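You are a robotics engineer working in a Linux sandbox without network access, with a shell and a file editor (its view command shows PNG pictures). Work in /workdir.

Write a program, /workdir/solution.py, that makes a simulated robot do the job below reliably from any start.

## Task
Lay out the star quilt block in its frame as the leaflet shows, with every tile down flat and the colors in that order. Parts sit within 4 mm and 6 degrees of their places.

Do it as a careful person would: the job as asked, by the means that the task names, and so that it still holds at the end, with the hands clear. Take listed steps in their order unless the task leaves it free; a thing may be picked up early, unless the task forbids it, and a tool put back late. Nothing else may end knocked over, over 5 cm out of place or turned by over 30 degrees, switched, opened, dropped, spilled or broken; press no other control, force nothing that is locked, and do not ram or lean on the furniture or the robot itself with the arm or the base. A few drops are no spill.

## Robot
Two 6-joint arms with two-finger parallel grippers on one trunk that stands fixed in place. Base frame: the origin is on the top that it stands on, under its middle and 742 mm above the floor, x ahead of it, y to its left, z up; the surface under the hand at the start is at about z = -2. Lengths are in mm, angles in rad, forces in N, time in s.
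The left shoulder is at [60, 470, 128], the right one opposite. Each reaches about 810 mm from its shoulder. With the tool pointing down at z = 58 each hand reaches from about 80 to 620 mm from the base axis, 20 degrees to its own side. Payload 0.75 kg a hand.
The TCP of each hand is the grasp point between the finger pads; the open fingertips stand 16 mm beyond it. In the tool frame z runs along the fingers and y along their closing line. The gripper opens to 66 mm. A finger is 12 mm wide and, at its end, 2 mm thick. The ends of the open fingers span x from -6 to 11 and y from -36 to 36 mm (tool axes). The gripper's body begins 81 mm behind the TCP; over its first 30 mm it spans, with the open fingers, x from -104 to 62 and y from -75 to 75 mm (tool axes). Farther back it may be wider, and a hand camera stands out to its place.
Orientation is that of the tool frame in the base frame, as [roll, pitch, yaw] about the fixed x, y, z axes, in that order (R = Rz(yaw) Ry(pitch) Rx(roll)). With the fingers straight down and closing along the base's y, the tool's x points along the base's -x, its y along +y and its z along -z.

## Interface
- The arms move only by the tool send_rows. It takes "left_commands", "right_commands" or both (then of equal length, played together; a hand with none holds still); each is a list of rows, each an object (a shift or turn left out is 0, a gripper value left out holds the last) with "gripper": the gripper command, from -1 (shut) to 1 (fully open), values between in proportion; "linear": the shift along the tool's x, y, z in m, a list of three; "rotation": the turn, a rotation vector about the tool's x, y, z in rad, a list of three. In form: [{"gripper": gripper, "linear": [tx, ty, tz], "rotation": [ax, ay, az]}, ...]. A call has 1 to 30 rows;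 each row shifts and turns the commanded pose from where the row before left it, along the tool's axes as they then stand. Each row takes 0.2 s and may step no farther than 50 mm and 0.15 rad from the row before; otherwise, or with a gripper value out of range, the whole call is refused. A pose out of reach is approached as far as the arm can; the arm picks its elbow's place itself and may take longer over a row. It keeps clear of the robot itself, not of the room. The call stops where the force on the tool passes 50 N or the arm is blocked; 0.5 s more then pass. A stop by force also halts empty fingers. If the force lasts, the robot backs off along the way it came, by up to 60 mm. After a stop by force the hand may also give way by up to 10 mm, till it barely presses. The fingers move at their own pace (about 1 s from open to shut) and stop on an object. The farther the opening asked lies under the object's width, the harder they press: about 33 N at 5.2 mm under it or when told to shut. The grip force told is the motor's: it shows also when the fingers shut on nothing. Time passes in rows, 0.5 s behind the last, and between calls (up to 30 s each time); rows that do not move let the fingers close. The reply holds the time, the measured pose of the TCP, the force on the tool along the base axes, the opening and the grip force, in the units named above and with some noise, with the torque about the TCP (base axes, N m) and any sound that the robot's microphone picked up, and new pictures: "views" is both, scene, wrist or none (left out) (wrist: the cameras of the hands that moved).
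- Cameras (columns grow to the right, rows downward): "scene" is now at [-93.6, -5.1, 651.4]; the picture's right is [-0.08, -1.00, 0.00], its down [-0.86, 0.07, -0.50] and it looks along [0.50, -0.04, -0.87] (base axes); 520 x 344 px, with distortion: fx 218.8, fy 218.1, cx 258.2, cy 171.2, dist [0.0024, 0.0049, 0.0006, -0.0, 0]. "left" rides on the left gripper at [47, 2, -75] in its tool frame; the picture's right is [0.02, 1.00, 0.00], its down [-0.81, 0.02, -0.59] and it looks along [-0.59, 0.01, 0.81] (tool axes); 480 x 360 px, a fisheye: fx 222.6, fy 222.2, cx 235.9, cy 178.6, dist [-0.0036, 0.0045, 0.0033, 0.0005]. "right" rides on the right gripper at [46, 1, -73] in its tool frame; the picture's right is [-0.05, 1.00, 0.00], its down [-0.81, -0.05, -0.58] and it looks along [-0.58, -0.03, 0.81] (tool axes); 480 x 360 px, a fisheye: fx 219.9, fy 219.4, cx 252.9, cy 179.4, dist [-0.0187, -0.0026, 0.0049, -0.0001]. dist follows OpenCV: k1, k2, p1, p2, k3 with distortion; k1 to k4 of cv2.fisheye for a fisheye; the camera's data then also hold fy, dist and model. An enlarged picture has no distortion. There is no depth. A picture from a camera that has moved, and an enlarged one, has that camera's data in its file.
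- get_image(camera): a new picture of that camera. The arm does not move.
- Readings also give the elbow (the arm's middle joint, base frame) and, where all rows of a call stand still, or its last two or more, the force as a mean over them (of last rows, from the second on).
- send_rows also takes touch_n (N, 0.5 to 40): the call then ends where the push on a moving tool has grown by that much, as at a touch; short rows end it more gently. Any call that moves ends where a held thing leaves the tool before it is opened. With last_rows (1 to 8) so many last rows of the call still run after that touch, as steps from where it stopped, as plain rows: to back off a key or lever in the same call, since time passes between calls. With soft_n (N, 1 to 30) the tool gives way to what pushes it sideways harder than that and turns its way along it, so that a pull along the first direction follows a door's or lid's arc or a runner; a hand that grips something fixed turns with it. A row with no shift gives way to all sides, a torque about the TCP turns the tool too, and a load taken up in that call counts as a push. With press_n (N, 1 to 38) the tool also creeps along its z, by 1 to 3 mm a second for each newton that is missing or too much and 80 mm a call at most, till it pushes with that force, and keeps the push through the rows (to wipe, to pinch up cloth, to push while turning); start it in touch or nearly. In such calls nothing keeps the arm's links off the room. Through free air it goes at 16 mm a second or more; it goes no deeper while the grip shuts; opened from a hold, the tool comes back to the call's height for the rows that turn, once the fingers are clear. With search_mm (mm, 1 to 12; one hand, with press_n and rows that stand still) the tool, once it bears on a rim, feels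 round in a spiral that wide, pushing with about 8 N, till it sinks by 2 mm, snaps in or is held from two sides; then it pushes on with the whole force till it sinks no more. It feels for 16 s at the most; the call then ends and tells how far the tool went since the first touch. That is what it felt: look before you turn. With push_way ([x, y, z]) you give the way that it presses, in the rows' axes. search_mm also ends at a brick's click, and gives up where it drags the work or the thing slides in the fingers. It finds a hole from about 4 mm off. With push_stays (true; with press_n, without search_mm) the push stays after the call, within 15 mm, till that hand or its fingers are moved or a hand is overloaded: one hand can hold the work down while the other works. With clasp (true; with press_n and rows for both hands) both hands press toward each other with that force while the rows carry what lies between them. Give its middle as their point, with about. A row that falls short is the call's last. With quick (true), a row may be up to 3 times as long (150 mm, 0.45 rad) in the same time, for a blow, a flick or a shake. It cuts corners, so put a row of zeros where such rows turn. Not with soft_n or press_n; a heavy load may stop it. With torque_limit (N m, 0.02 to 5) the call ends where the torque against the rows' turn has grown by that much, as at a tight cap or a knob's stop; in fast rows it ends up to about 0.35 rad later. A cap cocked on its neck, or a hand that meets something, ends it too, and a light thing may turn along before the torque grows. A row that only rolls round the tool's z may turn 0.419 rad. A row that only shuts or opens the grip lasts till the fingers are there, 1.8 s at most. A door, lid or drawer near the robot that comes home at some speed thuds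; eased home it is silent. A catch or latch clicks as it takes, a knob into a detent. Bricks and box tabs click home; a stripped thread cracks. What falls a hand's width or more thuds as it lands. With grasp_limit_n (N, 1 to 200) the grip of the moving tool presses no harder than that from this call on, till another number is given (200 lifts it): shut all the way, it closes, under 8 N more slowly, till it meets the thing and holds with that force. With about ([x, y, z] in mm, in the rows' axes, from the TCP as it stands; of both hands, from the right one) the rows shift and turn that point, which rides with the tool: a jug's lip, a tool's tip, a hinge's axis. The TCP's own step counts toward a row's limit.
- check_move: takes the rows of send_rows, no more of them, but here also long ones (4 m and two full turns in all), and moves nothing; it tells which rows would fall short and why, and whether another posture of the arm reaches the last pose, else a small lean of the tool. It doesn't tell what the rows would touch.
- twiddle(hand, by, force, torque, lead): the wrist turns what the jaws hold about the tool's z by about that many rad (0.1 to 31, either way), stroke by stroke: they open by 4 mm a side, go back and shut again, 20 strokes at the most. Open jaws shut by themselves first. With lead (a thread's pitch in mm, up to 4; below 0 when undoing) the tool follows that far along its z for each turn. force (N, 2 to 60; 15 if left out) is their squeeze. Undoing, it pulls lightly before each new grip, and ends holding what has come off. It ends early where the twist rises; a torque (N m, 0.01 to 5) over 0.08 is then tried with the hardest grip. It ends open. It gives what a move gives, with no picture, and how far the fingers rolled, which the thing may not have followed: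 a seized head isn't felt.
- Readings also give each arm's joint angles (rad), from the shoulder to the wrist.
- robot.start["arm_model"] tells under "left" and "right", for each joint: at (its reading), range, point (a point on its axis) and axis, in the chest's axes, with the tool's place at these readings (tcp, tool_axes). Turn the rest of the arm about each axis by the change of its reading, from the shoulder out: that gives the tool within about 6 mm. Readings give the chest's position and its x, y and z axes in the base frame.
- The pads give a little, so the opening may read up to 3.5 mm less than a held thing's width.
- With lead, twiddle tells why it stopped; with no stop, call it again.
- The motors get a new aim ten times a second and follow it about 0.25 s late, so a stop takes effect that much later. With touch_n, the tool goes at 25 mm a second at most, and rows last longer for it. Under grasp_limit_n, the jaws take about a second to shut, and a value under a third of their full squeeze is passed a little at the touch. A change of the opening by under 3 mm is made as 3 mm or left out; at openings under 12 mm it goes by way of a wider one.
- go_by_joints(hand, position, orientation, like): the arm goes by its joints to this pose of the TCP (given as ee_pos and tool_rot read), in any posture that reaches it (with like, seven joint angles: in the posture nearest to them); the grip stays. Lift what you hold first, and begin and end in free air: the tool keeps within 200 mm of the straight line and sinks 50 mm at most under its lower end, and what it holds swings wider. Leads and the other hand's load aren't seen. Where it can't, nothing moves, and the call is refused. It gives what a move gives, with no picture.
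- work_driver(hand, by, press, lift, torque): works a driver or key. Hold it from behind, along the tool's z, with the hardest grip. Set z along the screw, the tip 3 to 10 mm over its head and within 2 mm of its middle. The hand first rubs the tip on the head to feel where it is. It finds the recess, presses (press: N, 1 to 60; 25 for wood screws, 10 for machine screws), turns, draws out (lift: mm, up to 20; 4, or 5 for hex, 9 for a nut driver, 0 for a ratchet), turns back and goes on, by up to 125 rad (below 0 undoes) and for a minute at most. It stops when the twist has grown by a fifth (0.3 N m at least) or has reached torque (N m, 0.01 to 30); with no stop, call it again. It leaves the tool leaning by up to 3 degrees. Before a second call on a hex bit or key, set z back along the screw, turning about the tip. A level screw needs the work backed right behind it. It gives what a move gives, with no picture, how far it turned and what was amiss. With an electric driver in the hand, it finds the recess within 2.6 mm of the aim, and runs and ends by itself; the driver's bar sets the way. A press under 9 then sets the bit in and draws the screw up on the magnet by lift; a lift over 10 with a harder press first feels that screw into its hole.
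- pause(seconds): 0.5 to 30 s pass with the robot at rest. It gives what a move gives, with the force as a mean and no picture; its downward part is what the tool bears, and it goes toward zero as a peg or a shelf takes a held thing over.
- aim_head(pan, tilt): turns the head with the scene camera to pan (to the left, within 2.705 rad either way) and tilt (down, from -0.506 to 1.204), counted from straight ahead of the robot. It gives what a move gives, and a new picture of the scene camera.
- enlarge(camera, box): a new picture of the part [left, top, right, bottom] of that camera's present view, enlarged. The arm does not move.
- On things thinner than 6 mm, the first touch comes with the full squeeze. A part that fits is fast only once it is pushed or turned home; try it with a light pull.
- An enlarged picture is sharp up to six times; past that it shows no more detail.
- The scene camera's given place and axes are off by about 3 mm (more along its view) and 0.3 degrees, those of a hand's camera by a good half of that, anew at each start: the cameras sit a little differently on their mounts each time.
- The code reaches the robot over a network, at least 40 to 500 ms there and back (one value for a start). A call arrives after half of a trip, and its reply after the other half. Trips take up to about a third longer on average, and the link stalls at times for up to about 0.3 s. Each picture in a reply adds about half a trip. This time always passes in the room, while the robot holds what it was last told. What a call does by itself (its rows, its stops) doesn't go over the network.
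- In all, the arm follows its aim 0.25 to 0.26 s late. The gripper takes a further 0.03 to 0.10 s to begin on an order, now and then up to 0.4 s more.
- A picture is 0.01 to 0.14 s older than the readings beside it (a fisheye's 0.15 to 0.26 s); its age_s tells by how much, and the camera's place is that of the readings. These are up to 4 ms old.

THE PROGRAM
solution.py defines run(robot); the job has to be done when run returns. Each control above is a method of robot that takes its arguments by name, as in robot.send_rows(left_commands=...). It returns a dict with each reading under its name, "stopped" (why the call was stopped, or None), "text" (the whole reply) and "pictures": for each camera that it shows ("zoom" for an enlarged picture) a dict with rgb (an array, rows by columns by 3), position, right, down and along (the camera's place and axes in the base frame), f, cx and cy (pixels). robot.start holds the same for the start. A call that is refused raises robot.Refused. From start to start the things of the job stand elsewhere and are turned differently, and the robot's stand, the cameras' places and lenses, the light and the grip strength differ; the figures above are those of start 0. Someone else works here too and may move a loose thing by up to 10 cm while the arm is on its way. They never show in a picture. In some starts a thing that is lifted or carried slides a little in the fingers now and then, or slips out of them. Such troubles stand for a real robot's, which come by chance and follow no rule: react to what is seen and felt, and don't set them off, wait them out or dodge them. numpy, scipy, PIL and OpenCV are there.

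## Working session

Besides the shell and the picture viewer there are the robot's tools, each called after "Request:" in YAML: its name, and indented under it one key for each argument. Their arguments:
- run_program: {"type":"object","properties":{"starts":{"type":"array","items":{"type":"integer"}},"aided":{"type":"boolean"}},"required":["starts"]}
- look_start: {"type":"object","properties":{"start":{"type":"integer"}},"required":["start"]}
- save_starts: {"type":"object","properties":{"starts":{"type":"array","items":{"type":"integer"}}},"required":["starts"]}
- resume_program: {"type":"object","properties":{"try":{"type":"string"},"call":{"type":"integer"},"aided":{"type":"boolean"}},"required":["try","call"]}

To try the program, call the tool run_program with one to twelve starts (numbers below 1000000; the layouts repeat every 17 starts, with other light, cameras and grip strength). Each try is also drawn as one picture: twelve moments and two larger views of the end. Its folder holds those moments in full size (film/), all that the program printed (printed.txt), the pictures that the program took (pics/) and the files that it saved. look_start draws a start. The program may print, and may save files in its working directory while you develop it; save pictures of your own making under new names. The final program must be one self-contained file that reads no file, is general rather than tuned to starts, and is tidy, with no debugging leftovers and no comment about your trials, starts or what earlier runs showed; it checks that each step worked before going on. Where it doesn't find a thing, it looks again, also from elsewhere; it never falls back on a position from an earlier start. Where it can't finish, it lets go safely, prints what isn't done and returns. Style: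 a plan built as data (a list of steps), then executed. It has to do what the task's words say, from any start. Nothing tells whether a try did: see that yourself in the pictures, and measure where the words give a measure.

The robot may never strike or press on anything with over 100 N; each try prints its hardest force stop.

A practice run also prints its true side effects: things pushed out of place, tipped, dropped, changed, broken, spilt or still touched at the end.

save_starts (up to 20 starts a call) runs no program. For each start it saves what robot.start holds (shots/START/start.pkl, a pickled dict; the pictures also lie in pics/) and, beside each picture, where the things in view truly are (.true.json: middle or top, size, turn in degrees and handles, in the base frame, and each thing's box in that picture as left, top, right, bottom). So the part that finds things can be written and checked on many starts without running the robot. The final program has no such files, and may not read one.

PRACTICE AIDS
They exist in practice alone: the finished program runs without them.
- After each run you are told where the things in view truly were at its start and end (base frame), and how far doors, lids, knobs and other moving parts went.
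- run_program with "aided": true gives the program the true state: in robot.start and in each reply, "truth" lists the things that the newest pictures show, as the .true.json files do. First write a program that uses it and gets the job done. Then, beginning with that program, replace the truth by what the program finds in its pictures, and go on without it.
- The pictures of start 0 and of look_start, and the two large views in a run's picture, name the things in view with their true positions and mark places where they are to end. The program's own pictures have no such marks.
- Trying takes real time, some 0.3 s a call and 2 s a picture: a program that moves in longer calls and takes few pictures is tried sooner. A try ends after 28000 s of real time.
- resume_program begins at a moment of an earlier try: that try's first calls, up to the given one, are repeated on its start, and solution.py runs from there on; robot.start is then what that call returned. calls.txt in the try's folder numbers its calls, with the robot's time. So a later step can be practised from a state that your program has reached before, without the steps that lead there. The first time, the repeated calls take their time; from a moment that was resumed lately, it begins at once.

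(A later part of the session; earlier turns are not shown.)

Request:
run_program:
  starts: [11]

```text
start 11: the program ran to its end; ended at 98 s after 105 calls; force stops 0; side effects: none; picture: runs/010_start11/film.png
truly, at the start (base frame, mm): diamond tile middle [303.0, -239.0, 20.0], turned 101.0 degrees; diamond tile middle [122.0, 127.0, 10.0], turned 147.0 degrees; diamond tile middle [478.0, 193.0, 20.0], turned -117.0 degrees; diamond tile middle [90.0, -172.0, 10.0], turned 82.0 degrees; diamond tile middle [317.0, 182.0, 20.0], turned -63.0 degrees; diamond tile middle [472.0, -257.0, 20.0], turned -141.0 degrees; diamond tile middle [418.0, 166.0, 20.0], turned 92.0 degrees; diamond tile middle [396.0, -244.0, 20.0], turned -141.0 degrees; triangle tile middle [291.0, 286.0, 20.0], turned 17.0 degrees; triangle tile middle [416.0, 408.0, 13.0], turned 24.0 degrees; triangle tile middle [325.0, -416.0, 20.0], turned 150.0 degrees; triangle tile middle [405.0, -479.0, 15.0], turned 84.0 degrees; square tile middle [220.0, 322.0, 19.0], turned -97.0 degrees; square tile middle [556.0, 357.0, 16.0], turned -179.0 degrees; square tile middle [276.0, -448.0, 20.0], turned -79.0 degrees; square tile middle [490.0, -443.0, 20.0], turned -111.0 degrees
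truly, at the end (base frame, mm): diamond tile middle [303.0, -239.0, 20.0], turned 101.0 degrees; diamond tile middle [122.0, 127.0, 10.0], turned 147.0 degrees; diamond tile middle [478.0, 193.0, 20.0], turned -117.0 degrees; diamond tile middle [90.0, -172.0, 10.0], turned 82.0 degrees; diamond tile middle [317.0, 182.0, 20.0], turned -63.0 degrees; diamond tile middle [472.0, -257.0, 20.0], turned -141.0 degrees; diamond tile middle [418.0, 166.0, 20.0], turned 92.0 degrees; diamond tile middle [396.0, -244.0, 20.0], turned -141.0 degrees; triangle tile middle [291.0, 286.0, 20.0], turned 17.0 degrees; triangle tile middle [416.0, 408.0, 13.0], turned 24.0 degrees; triangle tile middle [325.0, -416.0, 20.0], turned 150.0 degrees; triangle tile middle [405.0, -479.0, 15.0], turned 84.0 degrees; square tile middle [220.0, 322.0, 19.0], turned -97.0 degrees; square tile middle [556.0, 357.0, 16.0], turned -179.0 degrees; square tile middle [276.0, -448.0, 20.0], turned -79.0 degrees; square tile middle [490.0, -443.0, 20.0], turned -111.0 degrees
1 4 10:26(-2) 20:26(-3) 30:35(-1) 40:34(-3) 50:42(0) 60:61(-2) 70:61(-2) 80:54(-3) 90:110(0) 100:106(0) 110:106(0) 120:109(-5) 110:112(-2) 100:112(-1) 90:110(0) 80:81(-3) 70:64(-3) 60:73(0) 50:73(0) 40:73(0) 30:53(0) 20:37(0) 10:37(1) 0:51(3) [ 0.04  0.08  0.23  0.47  0.87  0.18] 43.1 12.110254764556885
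1 3 10:22(2) 20:27(3) 30:40(1) 40:40(1) 50:40(0) 60:56(-2) 70:48(-1) 80:48(-2) 90:115(-1) 100:115(-1) 110:115(-1) 120:115(0) 110:115(0) 100:115(-2) 90:115(-1) 80:115(0) 70:114(0) 60:114(0) 50:10(-2) 40:15(-2) 30:15(-1) 20:15(-2) 10:2(-1) 0:9(-1) [ 0.05  0.05  0.12  1.13  0.72  0.42] 61.5 11.156771898269653
0 4 10:-4(-1) 20:-4(-3) 30:-4(-2) 40:-4(-2) 50:83(0) 60:82(0) 70:82(-2) 80:82(-2) 90:82(-3) 100:102(1) 110:144(2) 120:144(1) 110:144(1) 100:144(1) 90:108(0) 80:101(-1) 70:101(-2) 60:101(1) 50:86(0) 40:86(0) 30:86(1) 20:38(-1) 10:38(-1) 0:26(1) [ 0.04  0.08  0.36  0.26  1.48  0.19] 80.0 12.134509325027466
0 3 10:21(0) 20:21(0) 30:21(0) 40:21(0) 50:21(0) 60:81(2) 70:74(3) 80:74(2) 90:84(0) 100:84(0) 110:84(0) 120:105(-2) 110:105(-2) 100:123(-1) 90:106(-1) 80:106(-1) 70:106(0) 60:106(0) 50:106(0) 40:27(0) 30:27(0) 20:27(0) 10:16(2) 0:16(0) [ 0.06  0.05  0.10  1.07  0.43  0.30] 98.3 12.065001487731934
clock: 98.3
left_ee_pos: [379.0, 9.2, 77.3]
left_tool_rot: [-3.142, -0.422, -1.145]
left_ft_force: [-1.3, 0.7, -0.3]
left_ft_torque: [0.04, -0.03, -0.01]
left_opening: 65.9
left_grasp_force: 0.0
left_
```

```bash
cd /workdir && ls && wc -l src/*.py && cat build.py dev.py ed.py src/tracing.py
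```

```text
build.py
dev.py
e1.py
ed.py
mont.py
p1.py
pics
runs
shots
solution.py
src
start0
t1.py
t10.py
t11.py
t12.py
t13.py
t14.py
t15.py
t16.py
t17.py
t18.py
t19.py
t2.py
t3.py
t4.py
t5.py
t6.py
t7.py
t8.py
t9.py
tmp
  131 src/a_geom.py
  171 src/b_shapes.py
  204 src/c_fit.py
  295 src/d_scene.py
  111 src/e_arm.py
  112 src/f_motion.py
    5 src/tracing.py
 1029 total
import sys,re,glob
def build(extra=None,final=False,upto='y'):
    import os
    s=''.join(open(f).read() for f in sorted(glob.glob('/workdir/src/?_*.py')) if os.path.basename(f)[0]<=upto)
    if final: s=''.join(l for l in s.splitlines(True) if not re.match(r'\s*(trace|snap)\(',l) and '# trace' not in l)
    else: s+=open('/workdir/src/tracing.py').read()
    if extra: s+=open(extra).read()
    open('/workdir/solution.py','w').write(s); compile(s,'solution.py','exec')
if __name__=='__main__':
    a=sys.argv[1:]; build(next((x for x in a if x.endswith('.py')),None),'final' in a)
import json,glob,cv2,numpy as np,pickle,os
from mont import mont
np.set_printoptions(precision=2,suppress=True,linewidth=170)
def load(f):
    if f.endswith('.png') or f.endswith('.json'): f=f.rsplit('.',1)[0]
    d=json.load(open(f+'.json'))
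    for k in ('position','right','down','along','dist'):
        if k in d: d[k]=np.array(d[k],float)
    d['rgb']=np.ascontiguousarray(cv2.imread(f+'.png')[:,:,::-1]); d['file']=f
    return d
def truth(s): return json.load(open(f'/workdir/shots/{s}/pics/000_scene.true.json'))['things']
def show(ims,cols=2,scale=1,labels=None,out='/workdir/tmp/v.png'):
    mont([(i[:,:,::-1] if i.ndim==3 else np.dstack([i]*3)).astype(np.uint8) for i in ims],cols,out,scale,labels)
def stitch(ps,f=1300):
    bx=[(-p['cx']/p['f'],-p['cy']/p['f'],(p['rgb'].shape[1]-p['cx'])/p['f'],(p['rgb'].shape[0]-p['cy'])/p['f']) for p in ps]
    bx=np.array(bx)*f; x0,y0=bx[:,:2].min(0); x1,y1=bx[:,2:].max(0)
    M=np.zeros((int(y1-y0),int(x1-x0),3),np.uint8)
    for p in ps:
        k=f/p['f']; A=np.array([[k,0,-k*p['cx']-x0],[0,k,-k*p['cy']-y0]])
        cv2.warpAffine(p['rgb'],A,M.shape[1::-1],M,borderMode=cv2.BORDER_TRANSPARENT)
    return dict(ps[0],rgb=M,f=f,cx=-x0,cy=-y0)
def loadlog(run):
    L=pickle.load(open(run+'/log.pkl','rb')); k=0
    for e in L:
        if e['pics']:
            k+=1; e['files']={c:f'{run}/pics/{k:03d}_{c}' for c in e['pics']}
    return L
def loadlog(run):
    L=pickle.load(open(run+'/log.pkl','rb'))
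    ks=sorted({int(os.path.basename(f).split('_')[0]) for f in glob.glob(run+'/pics/*.png')})
    E=[e for e in L if e['pics']]
    for e,k in zip(E,ks[1:]): e['files']={c:f'{run}/pics/{k:03d}_{c}' for c in e['pics']}
    return L
def pic(e,c=None): return load(e['files'][c] if c else list(e['files'].values())[0])
def src(upto='z'):
    return '\n'.join(open(f).read() for f in sorted(glob.glob('/workdir/src/?_*.py')) if os.path.basename(f)[0]<=upto)
def lib(upto='y'):
    import importlib,sys
    open('/workdir/tmp/lib.py','w').write(src(upto)); sys.path.insert(0,'/workdir/tmp')
    return {k:v for k,v in vars(importlib.import_module('lib')).items() if not k.startswith('__')}
def draw(view,bodies,others=(),k=2,crop=None,col=(255,0,0),im=None):
    import lib
    if im is None: im=cv2.resize(view.rgb,None,fx=k,fy=k,interpolation=cv2.INTER_CUBIC)
    e=lib.Edges(view,bodies,list(bodies)+list(others))
    if e.count:
        for p in (e.pixels+.5)*k: cv2.circle(im,(int(p[0]),int(p[1])),0 if k<2 else 1,col,-1)
        if crop:
            u,v=((e.pixels.min(0)+e.pixels.max(0))/2*k).astype(int); im=im[max(0,v-crop[1]):v+crop[1],max(0,u-crop[0]):u+crop[0]]
    return im
def cropview(m,P,w=260,h=173):
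    import lib
    u,v=lib.View(m).project(P).astype(int); u=max(u-w,0); v=max(v-h,0)
    return lib.View(dict(m,rgb=m['rgb'][v:v+2*h,u:u+2*w],cx=m['cx']-u,cy=m['cy']-v))
def mosaic(s):
    return stitch([load(f) for f in sorted(glob.glob(f'/workdir/runs/004_start{s}/pics/*zoom.png'))])
def tool(e,h):
    import lib
    return lib.pose(e[h+'_ee_pos'],lib.Rotation.from_euler('xyz',e[h+'_tool_rot']).as_matrix())
class FakeRobot:
    def __init__(s,n):
        s.m=mosaic(n); s.w=load(sorted(glob.glob(f'/workdir/runs/004_start{n}/pics/*scene.png'))[-1])
    def pause(s,seconds): pass
    def aim_head(s,pan,tilt): return {'pictures':{'scene':s.w}}
    def enlarge(s,camera,box):
        w,m=s.w,s.m; b=(np.array(box,float).reshape(2,2)-[w['cx'],w['cy']])/w['f']; c=b.mean(0); f=min(520/(b[1,0]-b[0,0]),347/(b[1,1]-b[0,1]))
        cx,cy=260-c[0]*f,173.5-c[1]*f; k=f/m['f']; im=m['rgb'] if k>.8 else cv2.GaussianBlur(m['rgb'],(0,0),.5/k)
        im=cv2.warpAffine(im,np.array([[k,0,cx-.5-k*(m['cx']-.5)],[0,k,cy-.5-k*(m['cy']-.5)]]),(520,347))
        return {'pictures':{'zoom':dict(m,rgb=im,f=f,cx=cx,cy=cy)}}
def sub(f,a,b,n=1):
    import glob
    f=glob.glob(f'/workdir/src/{f}*')[0]; s=open(f).read()
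    assert s.count(a)>=1,('missing',f,a)
    assert n==0 or s.count(a)==n,('count',s.count(a),a)
    open(f,'w').write(s.replace(a,b))
def between(f,a,b,new):
    import glob
    f=glob.glob(f'/workdir/src/{f}*')[0]; s=open(f).read()
    i=s.index(a); j=s.index(b,i+1) if b else len(s)
    open(f,'w').write(s[:i]+new+s[j:])


np.set_printoptions(precision=2, suppress=True, linewidth=200, floatmode="fixed", sign=" ")
def trace(*a):
    print(*[("%.2f" % x) if isinstance(x, float) else x for x in a])
```

```bash
cd /workdir && cat src/a_geom.py src/b_shapes.py
```

```text
import math
from dataclasses import dataclass, replace

import cv2
import numpy as np
from scipy.ndimage import gaussian_filter1d
from scipy.optimize import least_squares
from scipy.spatial import ConvexHull
from scipy.spatial.transform import Rotation


# ---------------------------------------------------------------- poses

def turn(vector):
    return cv2.Rodrigues(np.array(vector, float))[0]


def turn_of(matrix):
    return Rotation.from_matrix(matrix[:3, :3]).as_rotvec()


def pose(place=(0, 0, 0), axes=None):
    result = np.eye(4)
    result[:3, 3] = place
    if axes is not None:
        result[:3, :3] = axes
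    return result


def flat_pose(x, y, z, yaw):
    return pose((x, y, z), turn((0, 0, yaw)))


def inverse(p):
    return pose(-p[:3, :3].T @ p[:3, 3], p[:3, :3].T)


def apply(p, points):
    return np.asarray(points, float) @ p[:3, :3].T + p[:3, 3]


def nudged(p, change):
    """The pose shifted and turned along its own axes."""
    return p @ pose(change[:3], turn(change[3:6]))


def difference(a, b):
    """The change that nudges pose a into pose b."""
    step = inverse(a) @ b
    return np.r_[step[:3, 3], turn_of(step)]


def offset_between(a, b):
    """The shift and the turn from pose a to pose b along the base axes."""
    return np.r_[b[:3, 3] - a[:3, 3], turn_of(b @ inverse(a))]


def raised(p, height):
    return pose((0, 0, height)) @ p


def yaw_of(p):
    return math.atan2(p[1, 0] - p[0, 1], p[0, 0] + p[1, 1])


def tilt_of(p):
    return math.acos(np.clip(p[2, 2], -1, 1))


def wrapped(angle, period=2 * math.pi):
    return (angle + period / 2) % period - period / 2


def length(vector):
    return np.linalg.norm(vector, axis=-1)


def unit(vector):
    return vector / (length(vector)[..., None] + 1e-12)


# ---------------------------------------------------------------- cameras

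class View:
    """One picture with its lens and the camera pose that was read with it."""

    def __init__(self, picture):
        self.rgb = np.ascontiguousarray(picture["rgb"])
        axes = np.column_stack([picture[k] for k in ("right", "down", "along")])
        self.pose = pose(picture["position"], Rotation.from_matrix(axes).as_matrix())
        self.focal = np.array([picture["f"], picture.get("fy", picture["f"])])
        self.centre = np.array([picture["cx"], picture["cy"]]) - 0.5
        self.dist = picture.get("dist")
        self.fisheye = picture.get("model") == "fisheye"
        self.size = np.array(self.rgb.shape[1::-1])

    def pixels(self, points):
        """Pixels of points given in the camera's frame."""
        xy, z = points[..., :2], points[..., 2]
        if self.fisheye:
            angle = np.arctan2(length(xy), z)
            bent = angle * np.polyval(np.r_[self.dist[::-1], 1], angle ** 2)
            flat = unit(xy) * bent[..., None]
        else:
            flat = xy / np.maximum(z, 1e-3)[..., None]
            if self.dist is not None:
                r2 = (flat ** 2).sum(-1, keepdims=True)
                flat = flat * (1 + self.dist[0] * r2 + self.dist[1] * r2 ** 2)
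        return flat * self.focal + self.centre

    def rays(self, pixels):
        """Viewing directions of pixels, in the camera's frame."""
        flat = (np.asarray(pixels, float) - self.centre) / self.focal
        if not self.fisheye:
            return unit(np.concatenate([flat, np.ones_like(flat[..., :1])], -1))
        angle = bent = length(flat)[..., None]
        for _ in range(5):
            angle = bent / np.polyval(np.r_[self.dist[::-1], 1], angle ** 2)
        return np.concatenate([unit(flat) * np.sin(angle), np.cos(angle)], -1)

    def project(self, points):
        return self.pixels(apply(inverse(self.pose), points))

    def on_level(self, pixels, z):
        """Where the pixels' rays meet the level plane at height z."""
        rays = self.rays(pixels) @ self.pose[:3, :3].T
        return self.pose[:3, 3] + rays * ((z - self.pose[2, 3]) / rays[..., 2:])

    def shows(self, points):
        """Which points the lens covers."""
        return unit(apply(inverse(self.pose), points))[:, 2] > 0.5


# ---------------------------------------------------------------- shapes
# Proportions of the kit in mm, for squares of side 60; its size is measured.

THICKNESS = 7.3
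KNOB_RADIUS = 6.55
KNOB_HEIGHT = 17.2
DIAMOND_HALF = 55.0
TRIANGLE_HALF = 41.95
TRIANGLE_BACK = 16.7
FRAME_INNER = 105.05
FRAME_OUTER = 123.0
RIM_HEIGHT = 7.1
FLOOR_HEIGHT = 9.0


FACE, FOOT, KNOB = range(3)
COLOURS = ("navy", "pink", "teal", "yellow")


def corners_of(kind):
    """A tile's outline round its knob, counterclockwise."""
    if kind == "square":
        return 30.0 * np.array([(1, 1), (-1, 1), (-1, -1), (1, -1)])
    if kind == "triangle":
        return TRIANGLE_HALF * np.array([(1, 0), (0, 1), (-1, 0)]) - (0, TRIANGLE_BACK)
    narrow = math.tan(math.pi / 8)
    return DIAMOND_HALF * np.array([(1, 0), (0, narrow), (-1, 0), (0, -narrow)])


def period_of(kind):
    return {"square": math.pi / 2, "triangle": 2 * math.pi}.get(kind, math.pi)


def sides_of(corners):
    """Start, end and outward normal of each side of an outline."""
    ends = np.roll(corners, -1, 0)
    return zip(corners, ends, unit(ends - corners)[:, ::-1] * (1, -1))


def prism(corners, low, high):
    """A convex solid as planes (n, d), with n.p <= d inside."""
    walls = [(*normal, 0, normal @ start) for start, _, normal in sides_of(corners)]
    return np.array(walls + [(0, 0, 1, high), (0, 0, -1, -low)], float)


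def line(start, end, spacing=2.0):
    start, end = np.array(start, float), np.array(end, float)
    count = max(4, int(length(end - start) / spacing))
    return np.linspace(start, end, count + 1)[1:-1]


def circle(count):
    angles = np.arange(count) * 2 * math.pi / count
    return np.column_stack([np.cos(angles), np.sin(angles)])


@dataclass(eq=False)
class Tile:
    """A tile; its origin is the foot of the knob, on the top face."""
    kind: str
    scale: float
    pose: np.ndarray

    def at(self, new_pose):
        return Tile(self.kind, self.scale, new_pose)

    @property
    def place(self):
        return self.pose[:3, 3]

    def corners(self, z=0.0):
        flat = corners_of(self.kind)
        return apply(self.pose, np.c_[flat, np.full(len(flat), z)] * self.scale)

    def solids(self):
        return [prism(corners_of(self.kind), -THICKNESS, 0),
                prism(KNOB_RADIUS * circle(10), 0, KNOB_HEIGHT)]

    def face(self):
        """Points spread over the top face."""
        rim = np.vstack([line((*a, 0), (*b, 0), 4) for a, b, _ in sides_of(corners_of(self.kind))])
        return np.vstack([rim * share for share in (0.55, 0.7, 0.85)])

    def knob(self):
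        return line((0, 0, 0.4 * KNOB_HEIGHT), (0, 0, KNOB_HEIGHT), 1)

    def edges(self, eye):
        """Runs of points on the edges that show from eye, each with the part that it bounds."""
        runs = []
        for start, end, normal in sides_of(corners_of(self.kind)):
            runs.append((line((*start, 0), (*end, 0)), FACE))
            if normal @ (eye[:2] - start) > 0:
                runs.append((line((*start, -THICKNESS), (*end, -THICKNESS)), FOOT))
        toward = math.atan2(eye[1], eye[0])
        half = math.acos(min(1.0, KNOB_RADIUS / max(length(eye[:2]), 1e-6)))

        def round_knob(angle, z):
            return np.array([KNOB_RADIUS * math.cos(toward + angle),
                             KNOB_RADIUS * math.sin(toward + angle), z])

        shoulder = KNOB_HEIGHT - 1.65
        far = np.linspace(half, 2 * math.pi - half, int(24 - 7 * half))
        runs.append((np.array([round_knob(a, shoulder) for a in far]), KNOB))
        if half > 1.1:
            runs.append((np.array([round_knob(a, 0) for a in np.linspace(-1, 1, 8)]), KNOB))
            runs.append((line(round_knob(half, 0), round_knob(half, shoulder)), KNOB))
            runs.append((line(round_knob(-half, shoulder), round_knob(-half, 0)), KNOB))
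        return runs


@dataclass(eq=False)
class Frame:
    """The frame; its origin is the middle of its floor."""
    scale: float
    pose: np.ndarray

    def solids(self):
        bar = np.array([(FRAME_OUTER, -FRAME_OUTER), (FRAME_OUTER, FRAME_OUTER),
                        (FRAME_INNER, FRAME_OUTER), (FRAME_INNER, -FRAME_OUTER)])
        return [prism(bar @ turn((0, 0, k * math.pi / 2))[:2, :2], -FLOOR_HEIGHT, RIM_HEIGHT)
                for k in range(4)]

    def face(self):
        middle = corners_of("square") * (FRAME_INNER + FRAME_OUTER) / 60
        return np.vstack([line((*a, RIM_HEIGHT), (*b, RIM_HEIGHT), 4) for a, b, _ in sides_of(middle)])

    def edges(self, eye):
        runs = []
        for a, b, normal in sides_of(corners_of("square") / 30):
            def edge(half, z, start=a, end=b):
                return line((*start * half, z), (*end * half, z), 3)
            outside = normal @ eye[:2]
            runs.append((edge(FRAME_OUTER, -FLOOR_HEIGHT if outside > FRAME_OUTER else RIM_HEIGHT), FACE))
            runs.append((edge(FRAME_INNER, RIM_HEIGHT)[::-1], FACE))
            if outside < FRAME_INNER:
                runs.append((edge(FRAME_INNER, 0)[::-1], FOOT))
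        return runs


FINGER_END = 16.0
PAD_MIDDLE = 2.8


@dataclass(eq=False)
class Fingers:
    """The two fingers as the hand's camera sees them; the origin is the TCP."""
    opening: float
    pose: np.ndarray
    scale: float = 1.0

    def both(self, points):
        shifted = np.array(points, float) + (0, self.opening / 2, 0)
        return [shifted, shifted[::-1] * (1, -1, 1)]

    def solids(self):
        blade = [(x, y, FINGER_END) for x in (-2, 8.3) for y in (-0.3, 2)]
        blade += [(x, y, -43.5) for x, y in ((25, 0), (25, 18), (20, 28), (-21, 20), (-21, 0))]
        root = [(x, y, z) for x in (-30, 26) for y in (0, 38) for z in (-42.5, -58)]
        return [ConvexHull(p).equations * (1, 1, 1, -1) for p in self.both(blade) + self.both(root)]

    def face(self):
        return np.vstack(self.both(line((11, 2, 8), (20.5, 8, -25))))

    def edges(self, _eye):
        """The outline of the fully open fingers."""
        back = line((17.2, 21.2, -28.6), (8.2, 1.75, FINGER_END), 1.5)
        end = line((8, -0.3, FINGER_END), (-1, -0.2, FINGER_END), 1.0)
        inner = line((-1.2, -0.4, FINGER_END), (-13.2, 2.8, -19.7), 1.5)
        return [(run, FACE) for run in self.both(back) + self.both(end) + self.both(inner)]
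```

```bash
cd /workdir && cat src/c_fit.py
```

```text
# ---------------------------------------------------------------- fitting shapes to pictures

# Brightness, red against green and yellow against blue, from logarithms of RGB.
OPPONENT = np.array([(1 / 3, 1 / 3, 1 / 3), (1, -1, 0), (0.5, 0.5, -1)], np.float32)
EDGE_WEIGHTS = np.array([1.0, 1.5, 2.0], np.float32)


def tint(rgb):
    return np.log(np.asarray(rgb, np.float32) + 12) @ OPPONENT.T


def sample(image, pixels):
    grid = np.asarray(pixels, np.float32)
    grid = grid[None] if grid.ndim == 2 else grid
    values = cv2.remap(image, grid, None, cv2.INTER_LINEAR, borderMode=cv2.BORDER_REPLICATE)
    return values[0] if np.ndim(pixels) == 2 else values


def hidden(points, eye, body, margin):
    """Which points lie behind or within the body, grown by margin, as seen from eye."""
    back = inverse(body.pose)
    origin = apply(back, eye) / body.scale
    ways = apply(back, points) / body.scale - origin
    result = np.zeros(len(points), bool)
    for planes in body.solids():
        rate = ways @ planes[:, :3].T + 1e-12
        reach = (planes[:, 3] + margin - planes[:, :3] @ origin) / rate
        enter = np.where(rate < 0, reach, 0).max(1)
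        leave = np.where(rate > 0, reach, 1).min(1)
        result |= enter < leave
    return result


def visible(view, points, body, others):
    eye = view.pose[:3, 3]
    pixels = view.project(points)
    good = ((pixels > 4) & (pixels < view.size - 5)).all(1) & view.shows(points)
    good &= ~hidden(points, eye, body, -0.8)
    for other in others:
        if other is not body and good.any():
            good[good] = ~hidden(points[good], eye, other, 0.6)
    return good


class Edges:
    """The visible edge points of some bodies, with the picture's profile across each."""

    def __init__(self, view, bodies, others):
        self.view, self.image = view, view.rgb.astype(np.float32)
        eye = view.pose[:3, 3]
        points, ways, runs, parts, colours = [], [], [], [], []
        for number, body in enumerate(bodies):
            found = body.edges(apply(inverse(body.pose), eye) / body.scale)
            counts = [len(run) for run, _ in found]
            spots = apply(body.pose, np.vstack([run for run, _ in found] + [body.face()]) * body.scale)
            good, seen = np.split(visible(view, spots, body, others), [sum(counts)])
            spots, face = np.split(spots, [sum(counts)])
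            if seen.sum() < 3:
                continue
            points.append(spots[good])
            ways.append((np.vstack([np.gradient(run, axis=0) for run, _ in found]) @ body.pose[:3, :3].T)[good])
            runs.append(np.repeat(100 * number + np.arange(len(found)), counts)[good])
            parts.append(np.repeat([part for _, part in found], counts)[good])
            palette = np.full((3, 3), np.nan)
            palette[FACE] = self.colour_at(face[seen])
            if KNOB in parts[-1]:
                palette[KNOB] = self.colour_at(apply(body.pose, body.knob() * body.scale))
            colours.append(palette[parts[-1]])
        self.count = sum(len(p) for p in points)
        if self.count:
            self.points, self.colours = np.vstack(points), np.vstack(colours)
            self.runs, self.parts = np.concatenate(runs), np.concatenate(parts)
            self.pixels = view.project(self.points)
            along = view.project(self.points + 0.1 * np.vstack(ways)) - self.pixels
            self.normals = unit(along)[:, ::-1] * (-1, 1)
            self.weights = np.minimum(1.0, 10 * length(along) / 3) * np.where(self.parts == KNOB, 1.5, 1)

    def colour_at(self, points):
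        return np.median(tint(sample(self.image, self.view.project(points))), 0)

    def quality(self, agreement):
        """The mean of how well all edges, the worst side of the face, and the knob agree."""
        def share(chosen):
            return (agreement * self.weights)[chosen].sum() / (self.weights[chosen].sum() + 1e-9)

        overall = share(slice(None))
        sides = [self.runs == run for run in np.unique(self.runs[self.parts == FACE])]
        worst = min([share(side) for side in sides if side.sum() > 7], default=overall)
        return (overall + worst + (share(self.parts == KNOB) if KNOB in self.parts else overall)) / 3

    def profiles(self, offsets, smoothing):
        grid = self.pixels[:, None] + self.normals[:, None] * offsets[:, None]
        beside = self.normals[:, None, ::-1] * (1, -1)
        values = sum(sample(self.image, grid + k * beside) for k in (-1, 0, 1)) / 3
        for run in np.unique(self.runs):
            values[self.runs == run] = gaussian_filter1d(values[self.runs == run], smoothing, 0)
        return values

    def strength(self, reach):
        """How much like the wanted edge the picture is at each half pixel across it, 0 to 1."""
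        offsets = np.arange(-reach, reach + 0.25, 0.5)
        values = tint(self.profiles(offsets, 1.5))
        slope = length(gaussian_filter1d(values, 1.6, 1, order=1) * EDGE_WEIGHTS) * 2
        inside = np.roll(gaussian_filter1d(values, 2, 1), 6, 1)
        unlike = length((inside - self.colours[:, None]) / (0.5, 0.25, 0.25))
        likeness = np.where(np.isnan(unlike), 0.6, 0.25 + 0.75 / (1 + unlike ** 2))
        result = slope / (slope + 0.08) * likeness
        result[:, :6] = result[:, -3:] = np.median(result)
        return result

    def peaks(self):
        """Offset in pixels and steepness of the picture's edge next to each point."""
        offsets = np.arange(-5, 5.1, 0.25)
        values = self.profiles(offsets, 1.0)
        values = (values / (values[:, 14:27].mean(1, keepdims=True) + 12)) @ OPPONENT.T
        slope = length(gaussian_filter1d(values, 2.4, 1, order=1) * EDGE_WEIGHTS) * 4
        tops = (slope > np.roll(slope, 1, 1)) & (slope >= np.roll(slope, -1, 1)) & (abs(offsets) < 3.1)
        best = (tops * np.sqrt(slope) * np.exp(-offsets ** 2 / 4)).argmax(1)
        left, middle, right = (slope[np.arange(self.count), best + k] for k in (-1, 0, 1))
        fine = np.clip(0.5 * (left - right) / (left - 2 * middle + right - 1e-9), -1, 1)
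        return offsets[best] + 0.25 * fine, np.where(tops.any(1), middle, 0)

    def jacobian(self, anchor):
        """Pixels that each edge point moves across its edge per shift, turn and growth at anchor."""
        arms = self.points - anchor[:3, 3]
        pull = np.column_stack([((self.view.project(self.points + 0.01 * axis) - self.pixels)
                                 * self.normals).sum(1) / 0.01 for axis in np.eye(3)])
        return np.column_stack([pull @ anchor[:3, :3], np.cross(arms, pull) @ anchor[:3, :3],
                                (pull * arms).sum(1)])


def search(edges, jacobian, start, seed):
    """The likeliest change, in standard deviations, by annealed random search."""
    random = np.random.default_rng(seed)
    spread = np.sqrt(np.average((jacobian ** 2).sum(1), weights=edges.weights))
    reach = int(np.clip(3.5 * spread + 5, 8, 70))
    skip = 1 + edges.count // 300
    strength = (edges.strength(reach) * edges.weights[:, None])[::skip] * skip
    jacobian = jacobian[::skip].astype(np.float32)
    rows = np.arange(len(strength)) * strength.shape[1]

    def ranked(changes, blur):
        table = gaussian_filter1d(strength, 2 * blur, 1).ravel()
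        shifts = (changes - start).astype(np.float32) @ jacobian.T
        columns = np.clip(2 * (shifts + reach) + 0.5, 0, 4 * reach).astype(np.int32)
        return changes[np.argsort(0.25 * (changes ** 2).sum(1) - table[columns + rows].sum(1))]

    trials = random.normal(size=(3000, 7)) * 1.2
    for width in np.geomspace(max(0.3 * spread, 0.7), 0.4, 9):
        elite = ranked(np.vstack([start, trials]), width)[:60]
        a, b, c = elite[random.integers(60, size=(3, 1000))]
        trials = np.vstack([elite, a + (b - c) * random.uniform(0.1, 0.8, (1000, 1))])
    best = trials[0]
    for way in np.linalg.svd(jacobian, full_matrices=False)[2][2:]:
        best = ranked(best + np.linspace(-3, 3, 121)[:, None] * way, 0.4)[0]
    return best


@dataclass
class Fit:
    """The outcome of fit; change and doubt hold shift, turn and growth along the anchor's axes."""
    motion: np.ndarray
    change: np.ndarray
    doubt: np.ndarray
    support: float = 0.0
    quality: float = 0.0
    count: float = 0.0


def fit(view, bodies, anchor, spread, others=(), searches=1, seed=0):
    """Move the bodies as one, about anchor, till their edges lie on those of the picture.

    spread holds the expected shifts, turns and growth along the anchor's axes, or their covariance.
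    """
    root = np.diag(spread) if np.ndim(spread) == 1 else np.linalg.cholesky(spread)
    root = np.pad(root, (0, 7 - len(root)))
    state = np.zeros(7)
    result = nothing = Fit(np.eye(4), np.zeros(7), root @ root.T)
    for stage in range(searches + 3):
        moved = [replace(b, pose=result.motion @ b.pose, scale=b.scale * (1 + result.change[6])) for b in bodies]
        edges = Edges(view, moved, moved + list(others))
        if edges.count < 12:
            return nothing
        jacobian = edges.jacobian(pose((result.motion @ anchor)[:3, 3], anchor[:3, :3])) @ root
        normal, agreement = np.eye(7), np.zeros(edges.count)
        if stage < searches:
            state = search(edges, jacobian, state, seed)
        else:
            offsets, slopes = edges.peaks()
            clear = slopes ** 2 / (slopes ** 2 + 0.04 ** 2)
            step = np.zeros(7)
            for width in (1.2, 0.8, 0.6, 0.5):
                weights = 2 * edges.weights * clear / (1 + ((offsets - jacobian @ step) / width) ** 2) ** 2
                normal = jacobian.T @ (jacobian * weights[:, None]) + np.eye(7)
                step = np.linalg.solve(normal, jacobian.T @ (weights * offsets) - state)
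            state = state + step
            agreement = clear / (1 + ((offsets - jacobian @ step) / 0.9) ** 4)
        count = agreement @ edges.weights
        result = Fit(nudged(anchor, root @ state) @ inverse(anchor), root @ state,
                     root @ np.linalg.solve(normal, root.T),
                     count / edges.weights.sum(), edges.quality(agreement), count)
    return result
```

```bash
cd /workdir && cat src/e_arm.py src/f_motion.py
```

```text
# ---------------------------------------------------------------- the arms' geometry

WAIST, SHOULDER, ELBOW, ROLL, PITCH, SPIN = range(6)
DOWN = np.diag([-1.0, 1.0, -1.0])
FLANGE = np.array([(0, 0, 1), (0, 1, 0), (-1, 0, 0)], float)


def about(axis, angles):
    """Rotations by the angles about the x, y or z axis (0, 1 or 2)."""
    i, j = (axis + 1) % 3, (axis + 2) % 3
    result = np.zeros(np.shape(angles) + (3, 3))
    result[..., axis, axis] = 1
    result[..., i, i] = result[..., j, j] = np.cos(angles)
    result[..., j, i], result[..., i, j] = np.sin(angles), -np.sin(angles)
    return result


class Chain:
    """The kinematics of one arm as its motors read it. At angles of zero it points straight ahead."""

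    def __init__(self, start, side):
        model = start["arm_model"][side]
        chest = pose(start["chest position"], np.transpose(start["chest axes"]))
        tool = chest @ pose(model["tcp"], np.transpose(model["tool_axes"]))
        points = np.vstack([apply(chest, model["point"])[[1, 3, 5]], tool[:3, 3]])
        self.shoulder, self.links = points[0], length(np.diff(points, axis=0))
        used = [0, 1, 3, 4, 5, 6]
        offset = (self.joints(tool) - np.array(model["at"])[used]) * (0, 1, 1, 0, 1, 0)
        self.low, self.high = np.array(model["range"])[used].T + offset

    def tool(self, joints):
        upper = about(2, joints[WAIST]) @ about(1, joints[SHOULDER])
        fore = upper @ about(1, joints[ELBOW])
        hand = fore @ about(0, joints[ROLL]) @ about(1, joints[PITCH]) @ about(0, joints[SPIN])
        return pose(self.shoulder + self.links @ [upper[:, 0], fore[:, 0], hand[:, 0]], hand @ FLANGE)

    def joints(self, tools):
        """Joint angles for one or many tool poses; out of reach, the elbow comes out straight."""
        upper, fore, hand = self.links
        wrist = tools[..., :3, 3] - hand * tools[..., :3, 2] - self.shoulder
        waist = np.arctan2(wrist[..., 1], wrist[..., 0])
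        elbow = np.arccos(np.clip((length(wrist) ** 2 - upper ** 2 - fore ** 2) / (2 * upper * fore), -1, 1))
        shoulder = -(np.arctan2(wrist[..., 2], length(wrist[..., :2]))
                     + np.arctan2(fore * np.sin(elbow), upper + fore * np.cos(elbow)))
        rest = about(1, -shoulder - elbow) @ about(2, -waist) @ tools[..., :3, :3] @ FLANGE.T
        return np.stack([waist, shoulder, elbow, np.arctan2(rest[..., 1, 0], -rest[..., 2, 0]),
                         np.arccos(np.clip(rest[..., 0, 0], -1, 1)),
                         np.arctan2(rest[..., 0, 1], rest[..., 0, 2])], -1)

    def jacobian(self, joints):
        """Shift of the fingertips and turn of the tool, in the base frame, per turn of each joint."""
        tips = [nudged(self.tool(joints + step), (0, 0, FINGER_END, 0, 0, 0)) for step in 1e-4 * np.eye(7, 6, -1)]
        return np.column_stack([offset_between(tips[0], tip) / 1e-4 for tip in tips[1:]])


class Calibration:
    """A Kalman filter for where the tool truly is in the scene's map, given the joint readings."""

    MAP, SCALE, ZEROS, SAG, MOUNT, LOCAL = np.s_[:6, 6, 7:13, 13:16, 16:22, 22:28]
    SPREAD = np.r_[5, 5, 5, [0.007] * 3, 0.012, 0.015, 0.015, 0.02, 0.045, 0.045, 0.045, [0.008] * 3,
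                   [0.8] * 3, [0.004] * 3, [0.5] * 3, [0.003] * 3]
    READING_NOISE = np.r_[[0.25] * 3, [0.001] * 3]

    def __init__(self, chain, head, mount_error):
        self.chain, self.head = chain, np.array(head)
        self.state = np.zeros(len(self.SPREAD))
        self.state[self.MOUNT] = mount_error
        self.doubt = np.diag(self.SPREAD ** 2)
        self.last_joints = np.zeros(6)

    @property
    def scale(self):
        return 1 + self.state[self.SCALE]

    def bends(self, joints, state):
        a, b, c = state[self.SAG]
        upper, fore = np.cos(joints[..., 1:2]), np.cos(joints[..., 1:2] + joints[..., 2:3])
        return state[self.ZEROS] + upper * (0, a, 0, 0, 0, 0) + fore * (0, b, c, 0, 0, 0)

    def tool(self, joints, state=None):
        state = self.state if state is None else state
        tool = nudged(self.chain.tool(joints + self.bends(joints, state)), state[self.MOUNT] + state[self.LOCAL])
        tool = nudged(np.eye(4), state[self.MAP]) @ tool
        tool[:3, 3] += state[self.SCALE] * (tool[:3, 3] - self.head)
        return tool

    def joints(self, tools):
        tools = np.array(tools)
        tools[..., :3, 3] = self.head + (tools[..., :3, 3] - self.head) / self.scale
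        hand = nudged(np.eye(4), self.state[self.MOUNT] + self.state[self.LOCAL])
        bent = self.chain.joints(inverse(nudged(np.eye(4), self.state[self.MAP])) @ tools @ inverse(hand))
        return bent - self.bends(bent - self.bends(bent, self.state), self.state)

    def expect(self, joints):
        """Move on to these joints; give the tool pose's change per state and its covariance."""
        kept = np.ones(len(self.state))
        kept[self.LOCAL] = math.exp(-0.05 - length(joints - self.last_joints))
        self.state, self.last_joints = self.state * kept, joints
        self.doubt = self.doubt * np.outer(kept, kept) + np.diag((1 - kept ** 2) * self.SPREAD ** 2)
        tool = self.tool(joints)
        slopes = np.column_stack([difference(tool, self.tool(joints, self.state + step)) / 1e-5
                                  for step in 1e-5 * np.eye(len(self.state))])
        return slopes, slopes @ self.doubt @ slopes.T + np.diag(self.READING_NOISE ** 2)

    def learn(self, slopes, expected, change, remaining):
        """Take in that the tool was seen off by change, which narrowed its covariance to remaining."""
        gain = self.doubt @ slopes.T @ np.linalg.inv(expected)
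        self.state = self.state + gain @ change
        self.doubt = self.doubt - gain @ (expected - remaining) @ gain.T


# ---------------------------------------------------------------- moving the arms

class Trouble(Exception):
    """A step went wrong in a way that calls for a new look at the scene."""


FULL_OPENING = 66.0


class Arm:
    """One arm: it tracks the commanded pose and works its joints through their friction."""

    # How far from its aim each joint tends to come to rest after a small move.
    SCATTER = np.radians((0.05, 0.1, 0.15, 0.05, 0.06, 0.07))

    def __init__(self, robot, side):
        self.robot, self.side = robot, side
        self.chain = Chain(robot.start, side)
        self.read(robot.start)
        view = View(robot.start["pictures"][side])
        self.mount = inverse(self.reading) @ view.pose
        fingers = fit(view, [Fingers(FULL_OPENING, self.reading)], self.reading, (2, 2, 2, 0.003, 0.003, 0.003))
        self.calibration = Calibration(self.chain, robot.start["pictures"]["scene"]["position"],
                                       -fingers.change[:6] * (fingers.support > 0.6))
        self.aim = None
        # Per joint: the way it last moved, how far the aim led it then, and the slack on turning back.
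        self.way, self.lead = np.ones(6), np.zeros(6)
        self.slack = np.radians((0.3, 0.6, 0.4, 0.15, 0.2, 0.5))
        self.stalls = np.zeros(6)

    def read(self, reply):
        axes = Rotation.from_euler("xyz", reply[f"{self.side}_tool_rot"]).as_matrix()
        self.reading = pose(reply[f"{self.side}_ee_pos"], axes)
        self.joints = self.chain.joints(self.reading)
        self.opening = reply[f"{self.side}_opening"]

    @property
    def tool(self):
        """Where the tool truly is."""
        return self.calibration.tool(self.joints)

    def reset_aim(self):
        """Make the commanded pose a known one: the present reading."""
        like = self.robot.pause(seconds=0.5)[f"{self.side}_joint angles"]
        angles = Rotation.from_matrix(self.reading[:3, :3]).as_euler("xyz")
        aim = self.joints
        self.read(self.robot.go_by_joints(hand=self.side, position=self.reading[:3, 3].tolist(),
                                          orientation=angles.tolist(), like=list(like)))
        self.aim = aim

    def send(self, rows, **options):
        reply = self.robot.send_rows(**{f"{self.side}_commands": rows}, **options)
        self.read(reply)
        if reply["stopped"] or "out of reach" in reply["text"]:
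            self.aim = None
            raise Trouble(f"the {self.side} arm stopped: {reply['stopped'] or 'out of reach'}")
        return reply

    def follow(self, path, rest=0):
        """Lead the aim through these joint angles, one row each, and rest for some rows."""
        tools = [self.chain.tool(joints) for joints in [self.aim, *path] + [path[-1]] * rest]
        steps = [difference(a, b) for a, b in zip(tools, tools[1:])]
        rows = [{"linear": (s[:3] / 1000).tolist(), "rotation": s[3:].tolist()} for s in steps]
        before = self.joints if len(path) < 4 else path[-4] - (path[-1] - self.joints) * 0
        for first in range(0, len(rows), 30):
            self.send(rows[first:first + 30])
        self.aim = path[-1]
        travel = self.joints - before if len(path) < 4 else path[-1] - path[-4]
        moved = abs(travel) > 0.001
        self.way = np.where(moved, np.sign(travel), self.way)
        self.lead = np.where(moved, self.aim - self.joints, self.lead)
        return moved

    def best_turns(self, goal, tolerance):
        """Joint turns toward the goal that leave at rest each joint whose move isn't worth its scatter."""
        jacobian = self.chain.jacobian(goal) / np.array(tolerance)[:, None]
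        error = jacobian @ (goal - self.joints)
        risks = (jacobian ** 2).sum(0) * self.SCATTER ** 2
        best, least = np.zeros(6), np.inf
        for code in range(1, 64):
            chosen = (code >> np.arange(6)) & 1
            turns = np.linalg.lstsq(jacobian * chosen, error, rcond=None)[0] * chosen
            cost = ((error - jacobian @ turns) ** 2).sum() + risks @ (chosen * np.where(turns * self.way < 0, 2, 1))
            if cost < least:
                best, least = turns, cost
        return best

    def nudge(self, target, tolerance):
        """One small move toward the target, with the aim set ahead by what friction will take."""
        turns = self.best_turns(self.calibration.joints(target), tolerance)
        way, old_way, old_lead = np.sign(turns), self.way, self.lead
        lead = old_lead + way * self.slack * (way != old_way)
        lead = way * np.maximum(way * lead, way * (self.aim - self.joints) + self.stalls * self.SCATTER)
        aim = np.where(way == 0, self.aim, self.joints + turns + lead)
        q0 = self.joints  # trace
        moved = self.follow([(self.aim + aim) / 2, aim])
        trace("nudge", np.degrees(turns), np.degrees(self.joints - q0), np.degrees(self.aim - self.joints), offset_between(target, self.tool) * (1, 1, 1, 57, 57, 57))
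        self.stalls = np.where(moved | (way == 0), 0, np.minimum(self.stalls + 1, 3))
        reversed_ = moved & (way == self.way) & (way != old_way)
        self.slack = np.where(reversed_, 0.6 * self.slack + 0.4 * np.maximum(way * (self.lead - old_lead), 0), self.slack)

    def settle(self, target, tolerance, tries=8):
        """Nudge the tool to the target; tell whether it got within the tolerance."""
        for left in range(tries, -1, -1):
            tips = [nudged(p, (0, 0, FINGER_END, 0, 0, 0)) for p in (self.tool, target)]
            if (abs(offset_between(*tips)) < tolerance).all():
                return True
            if left:
                self.nudge(target, tolerance)
        return False
```

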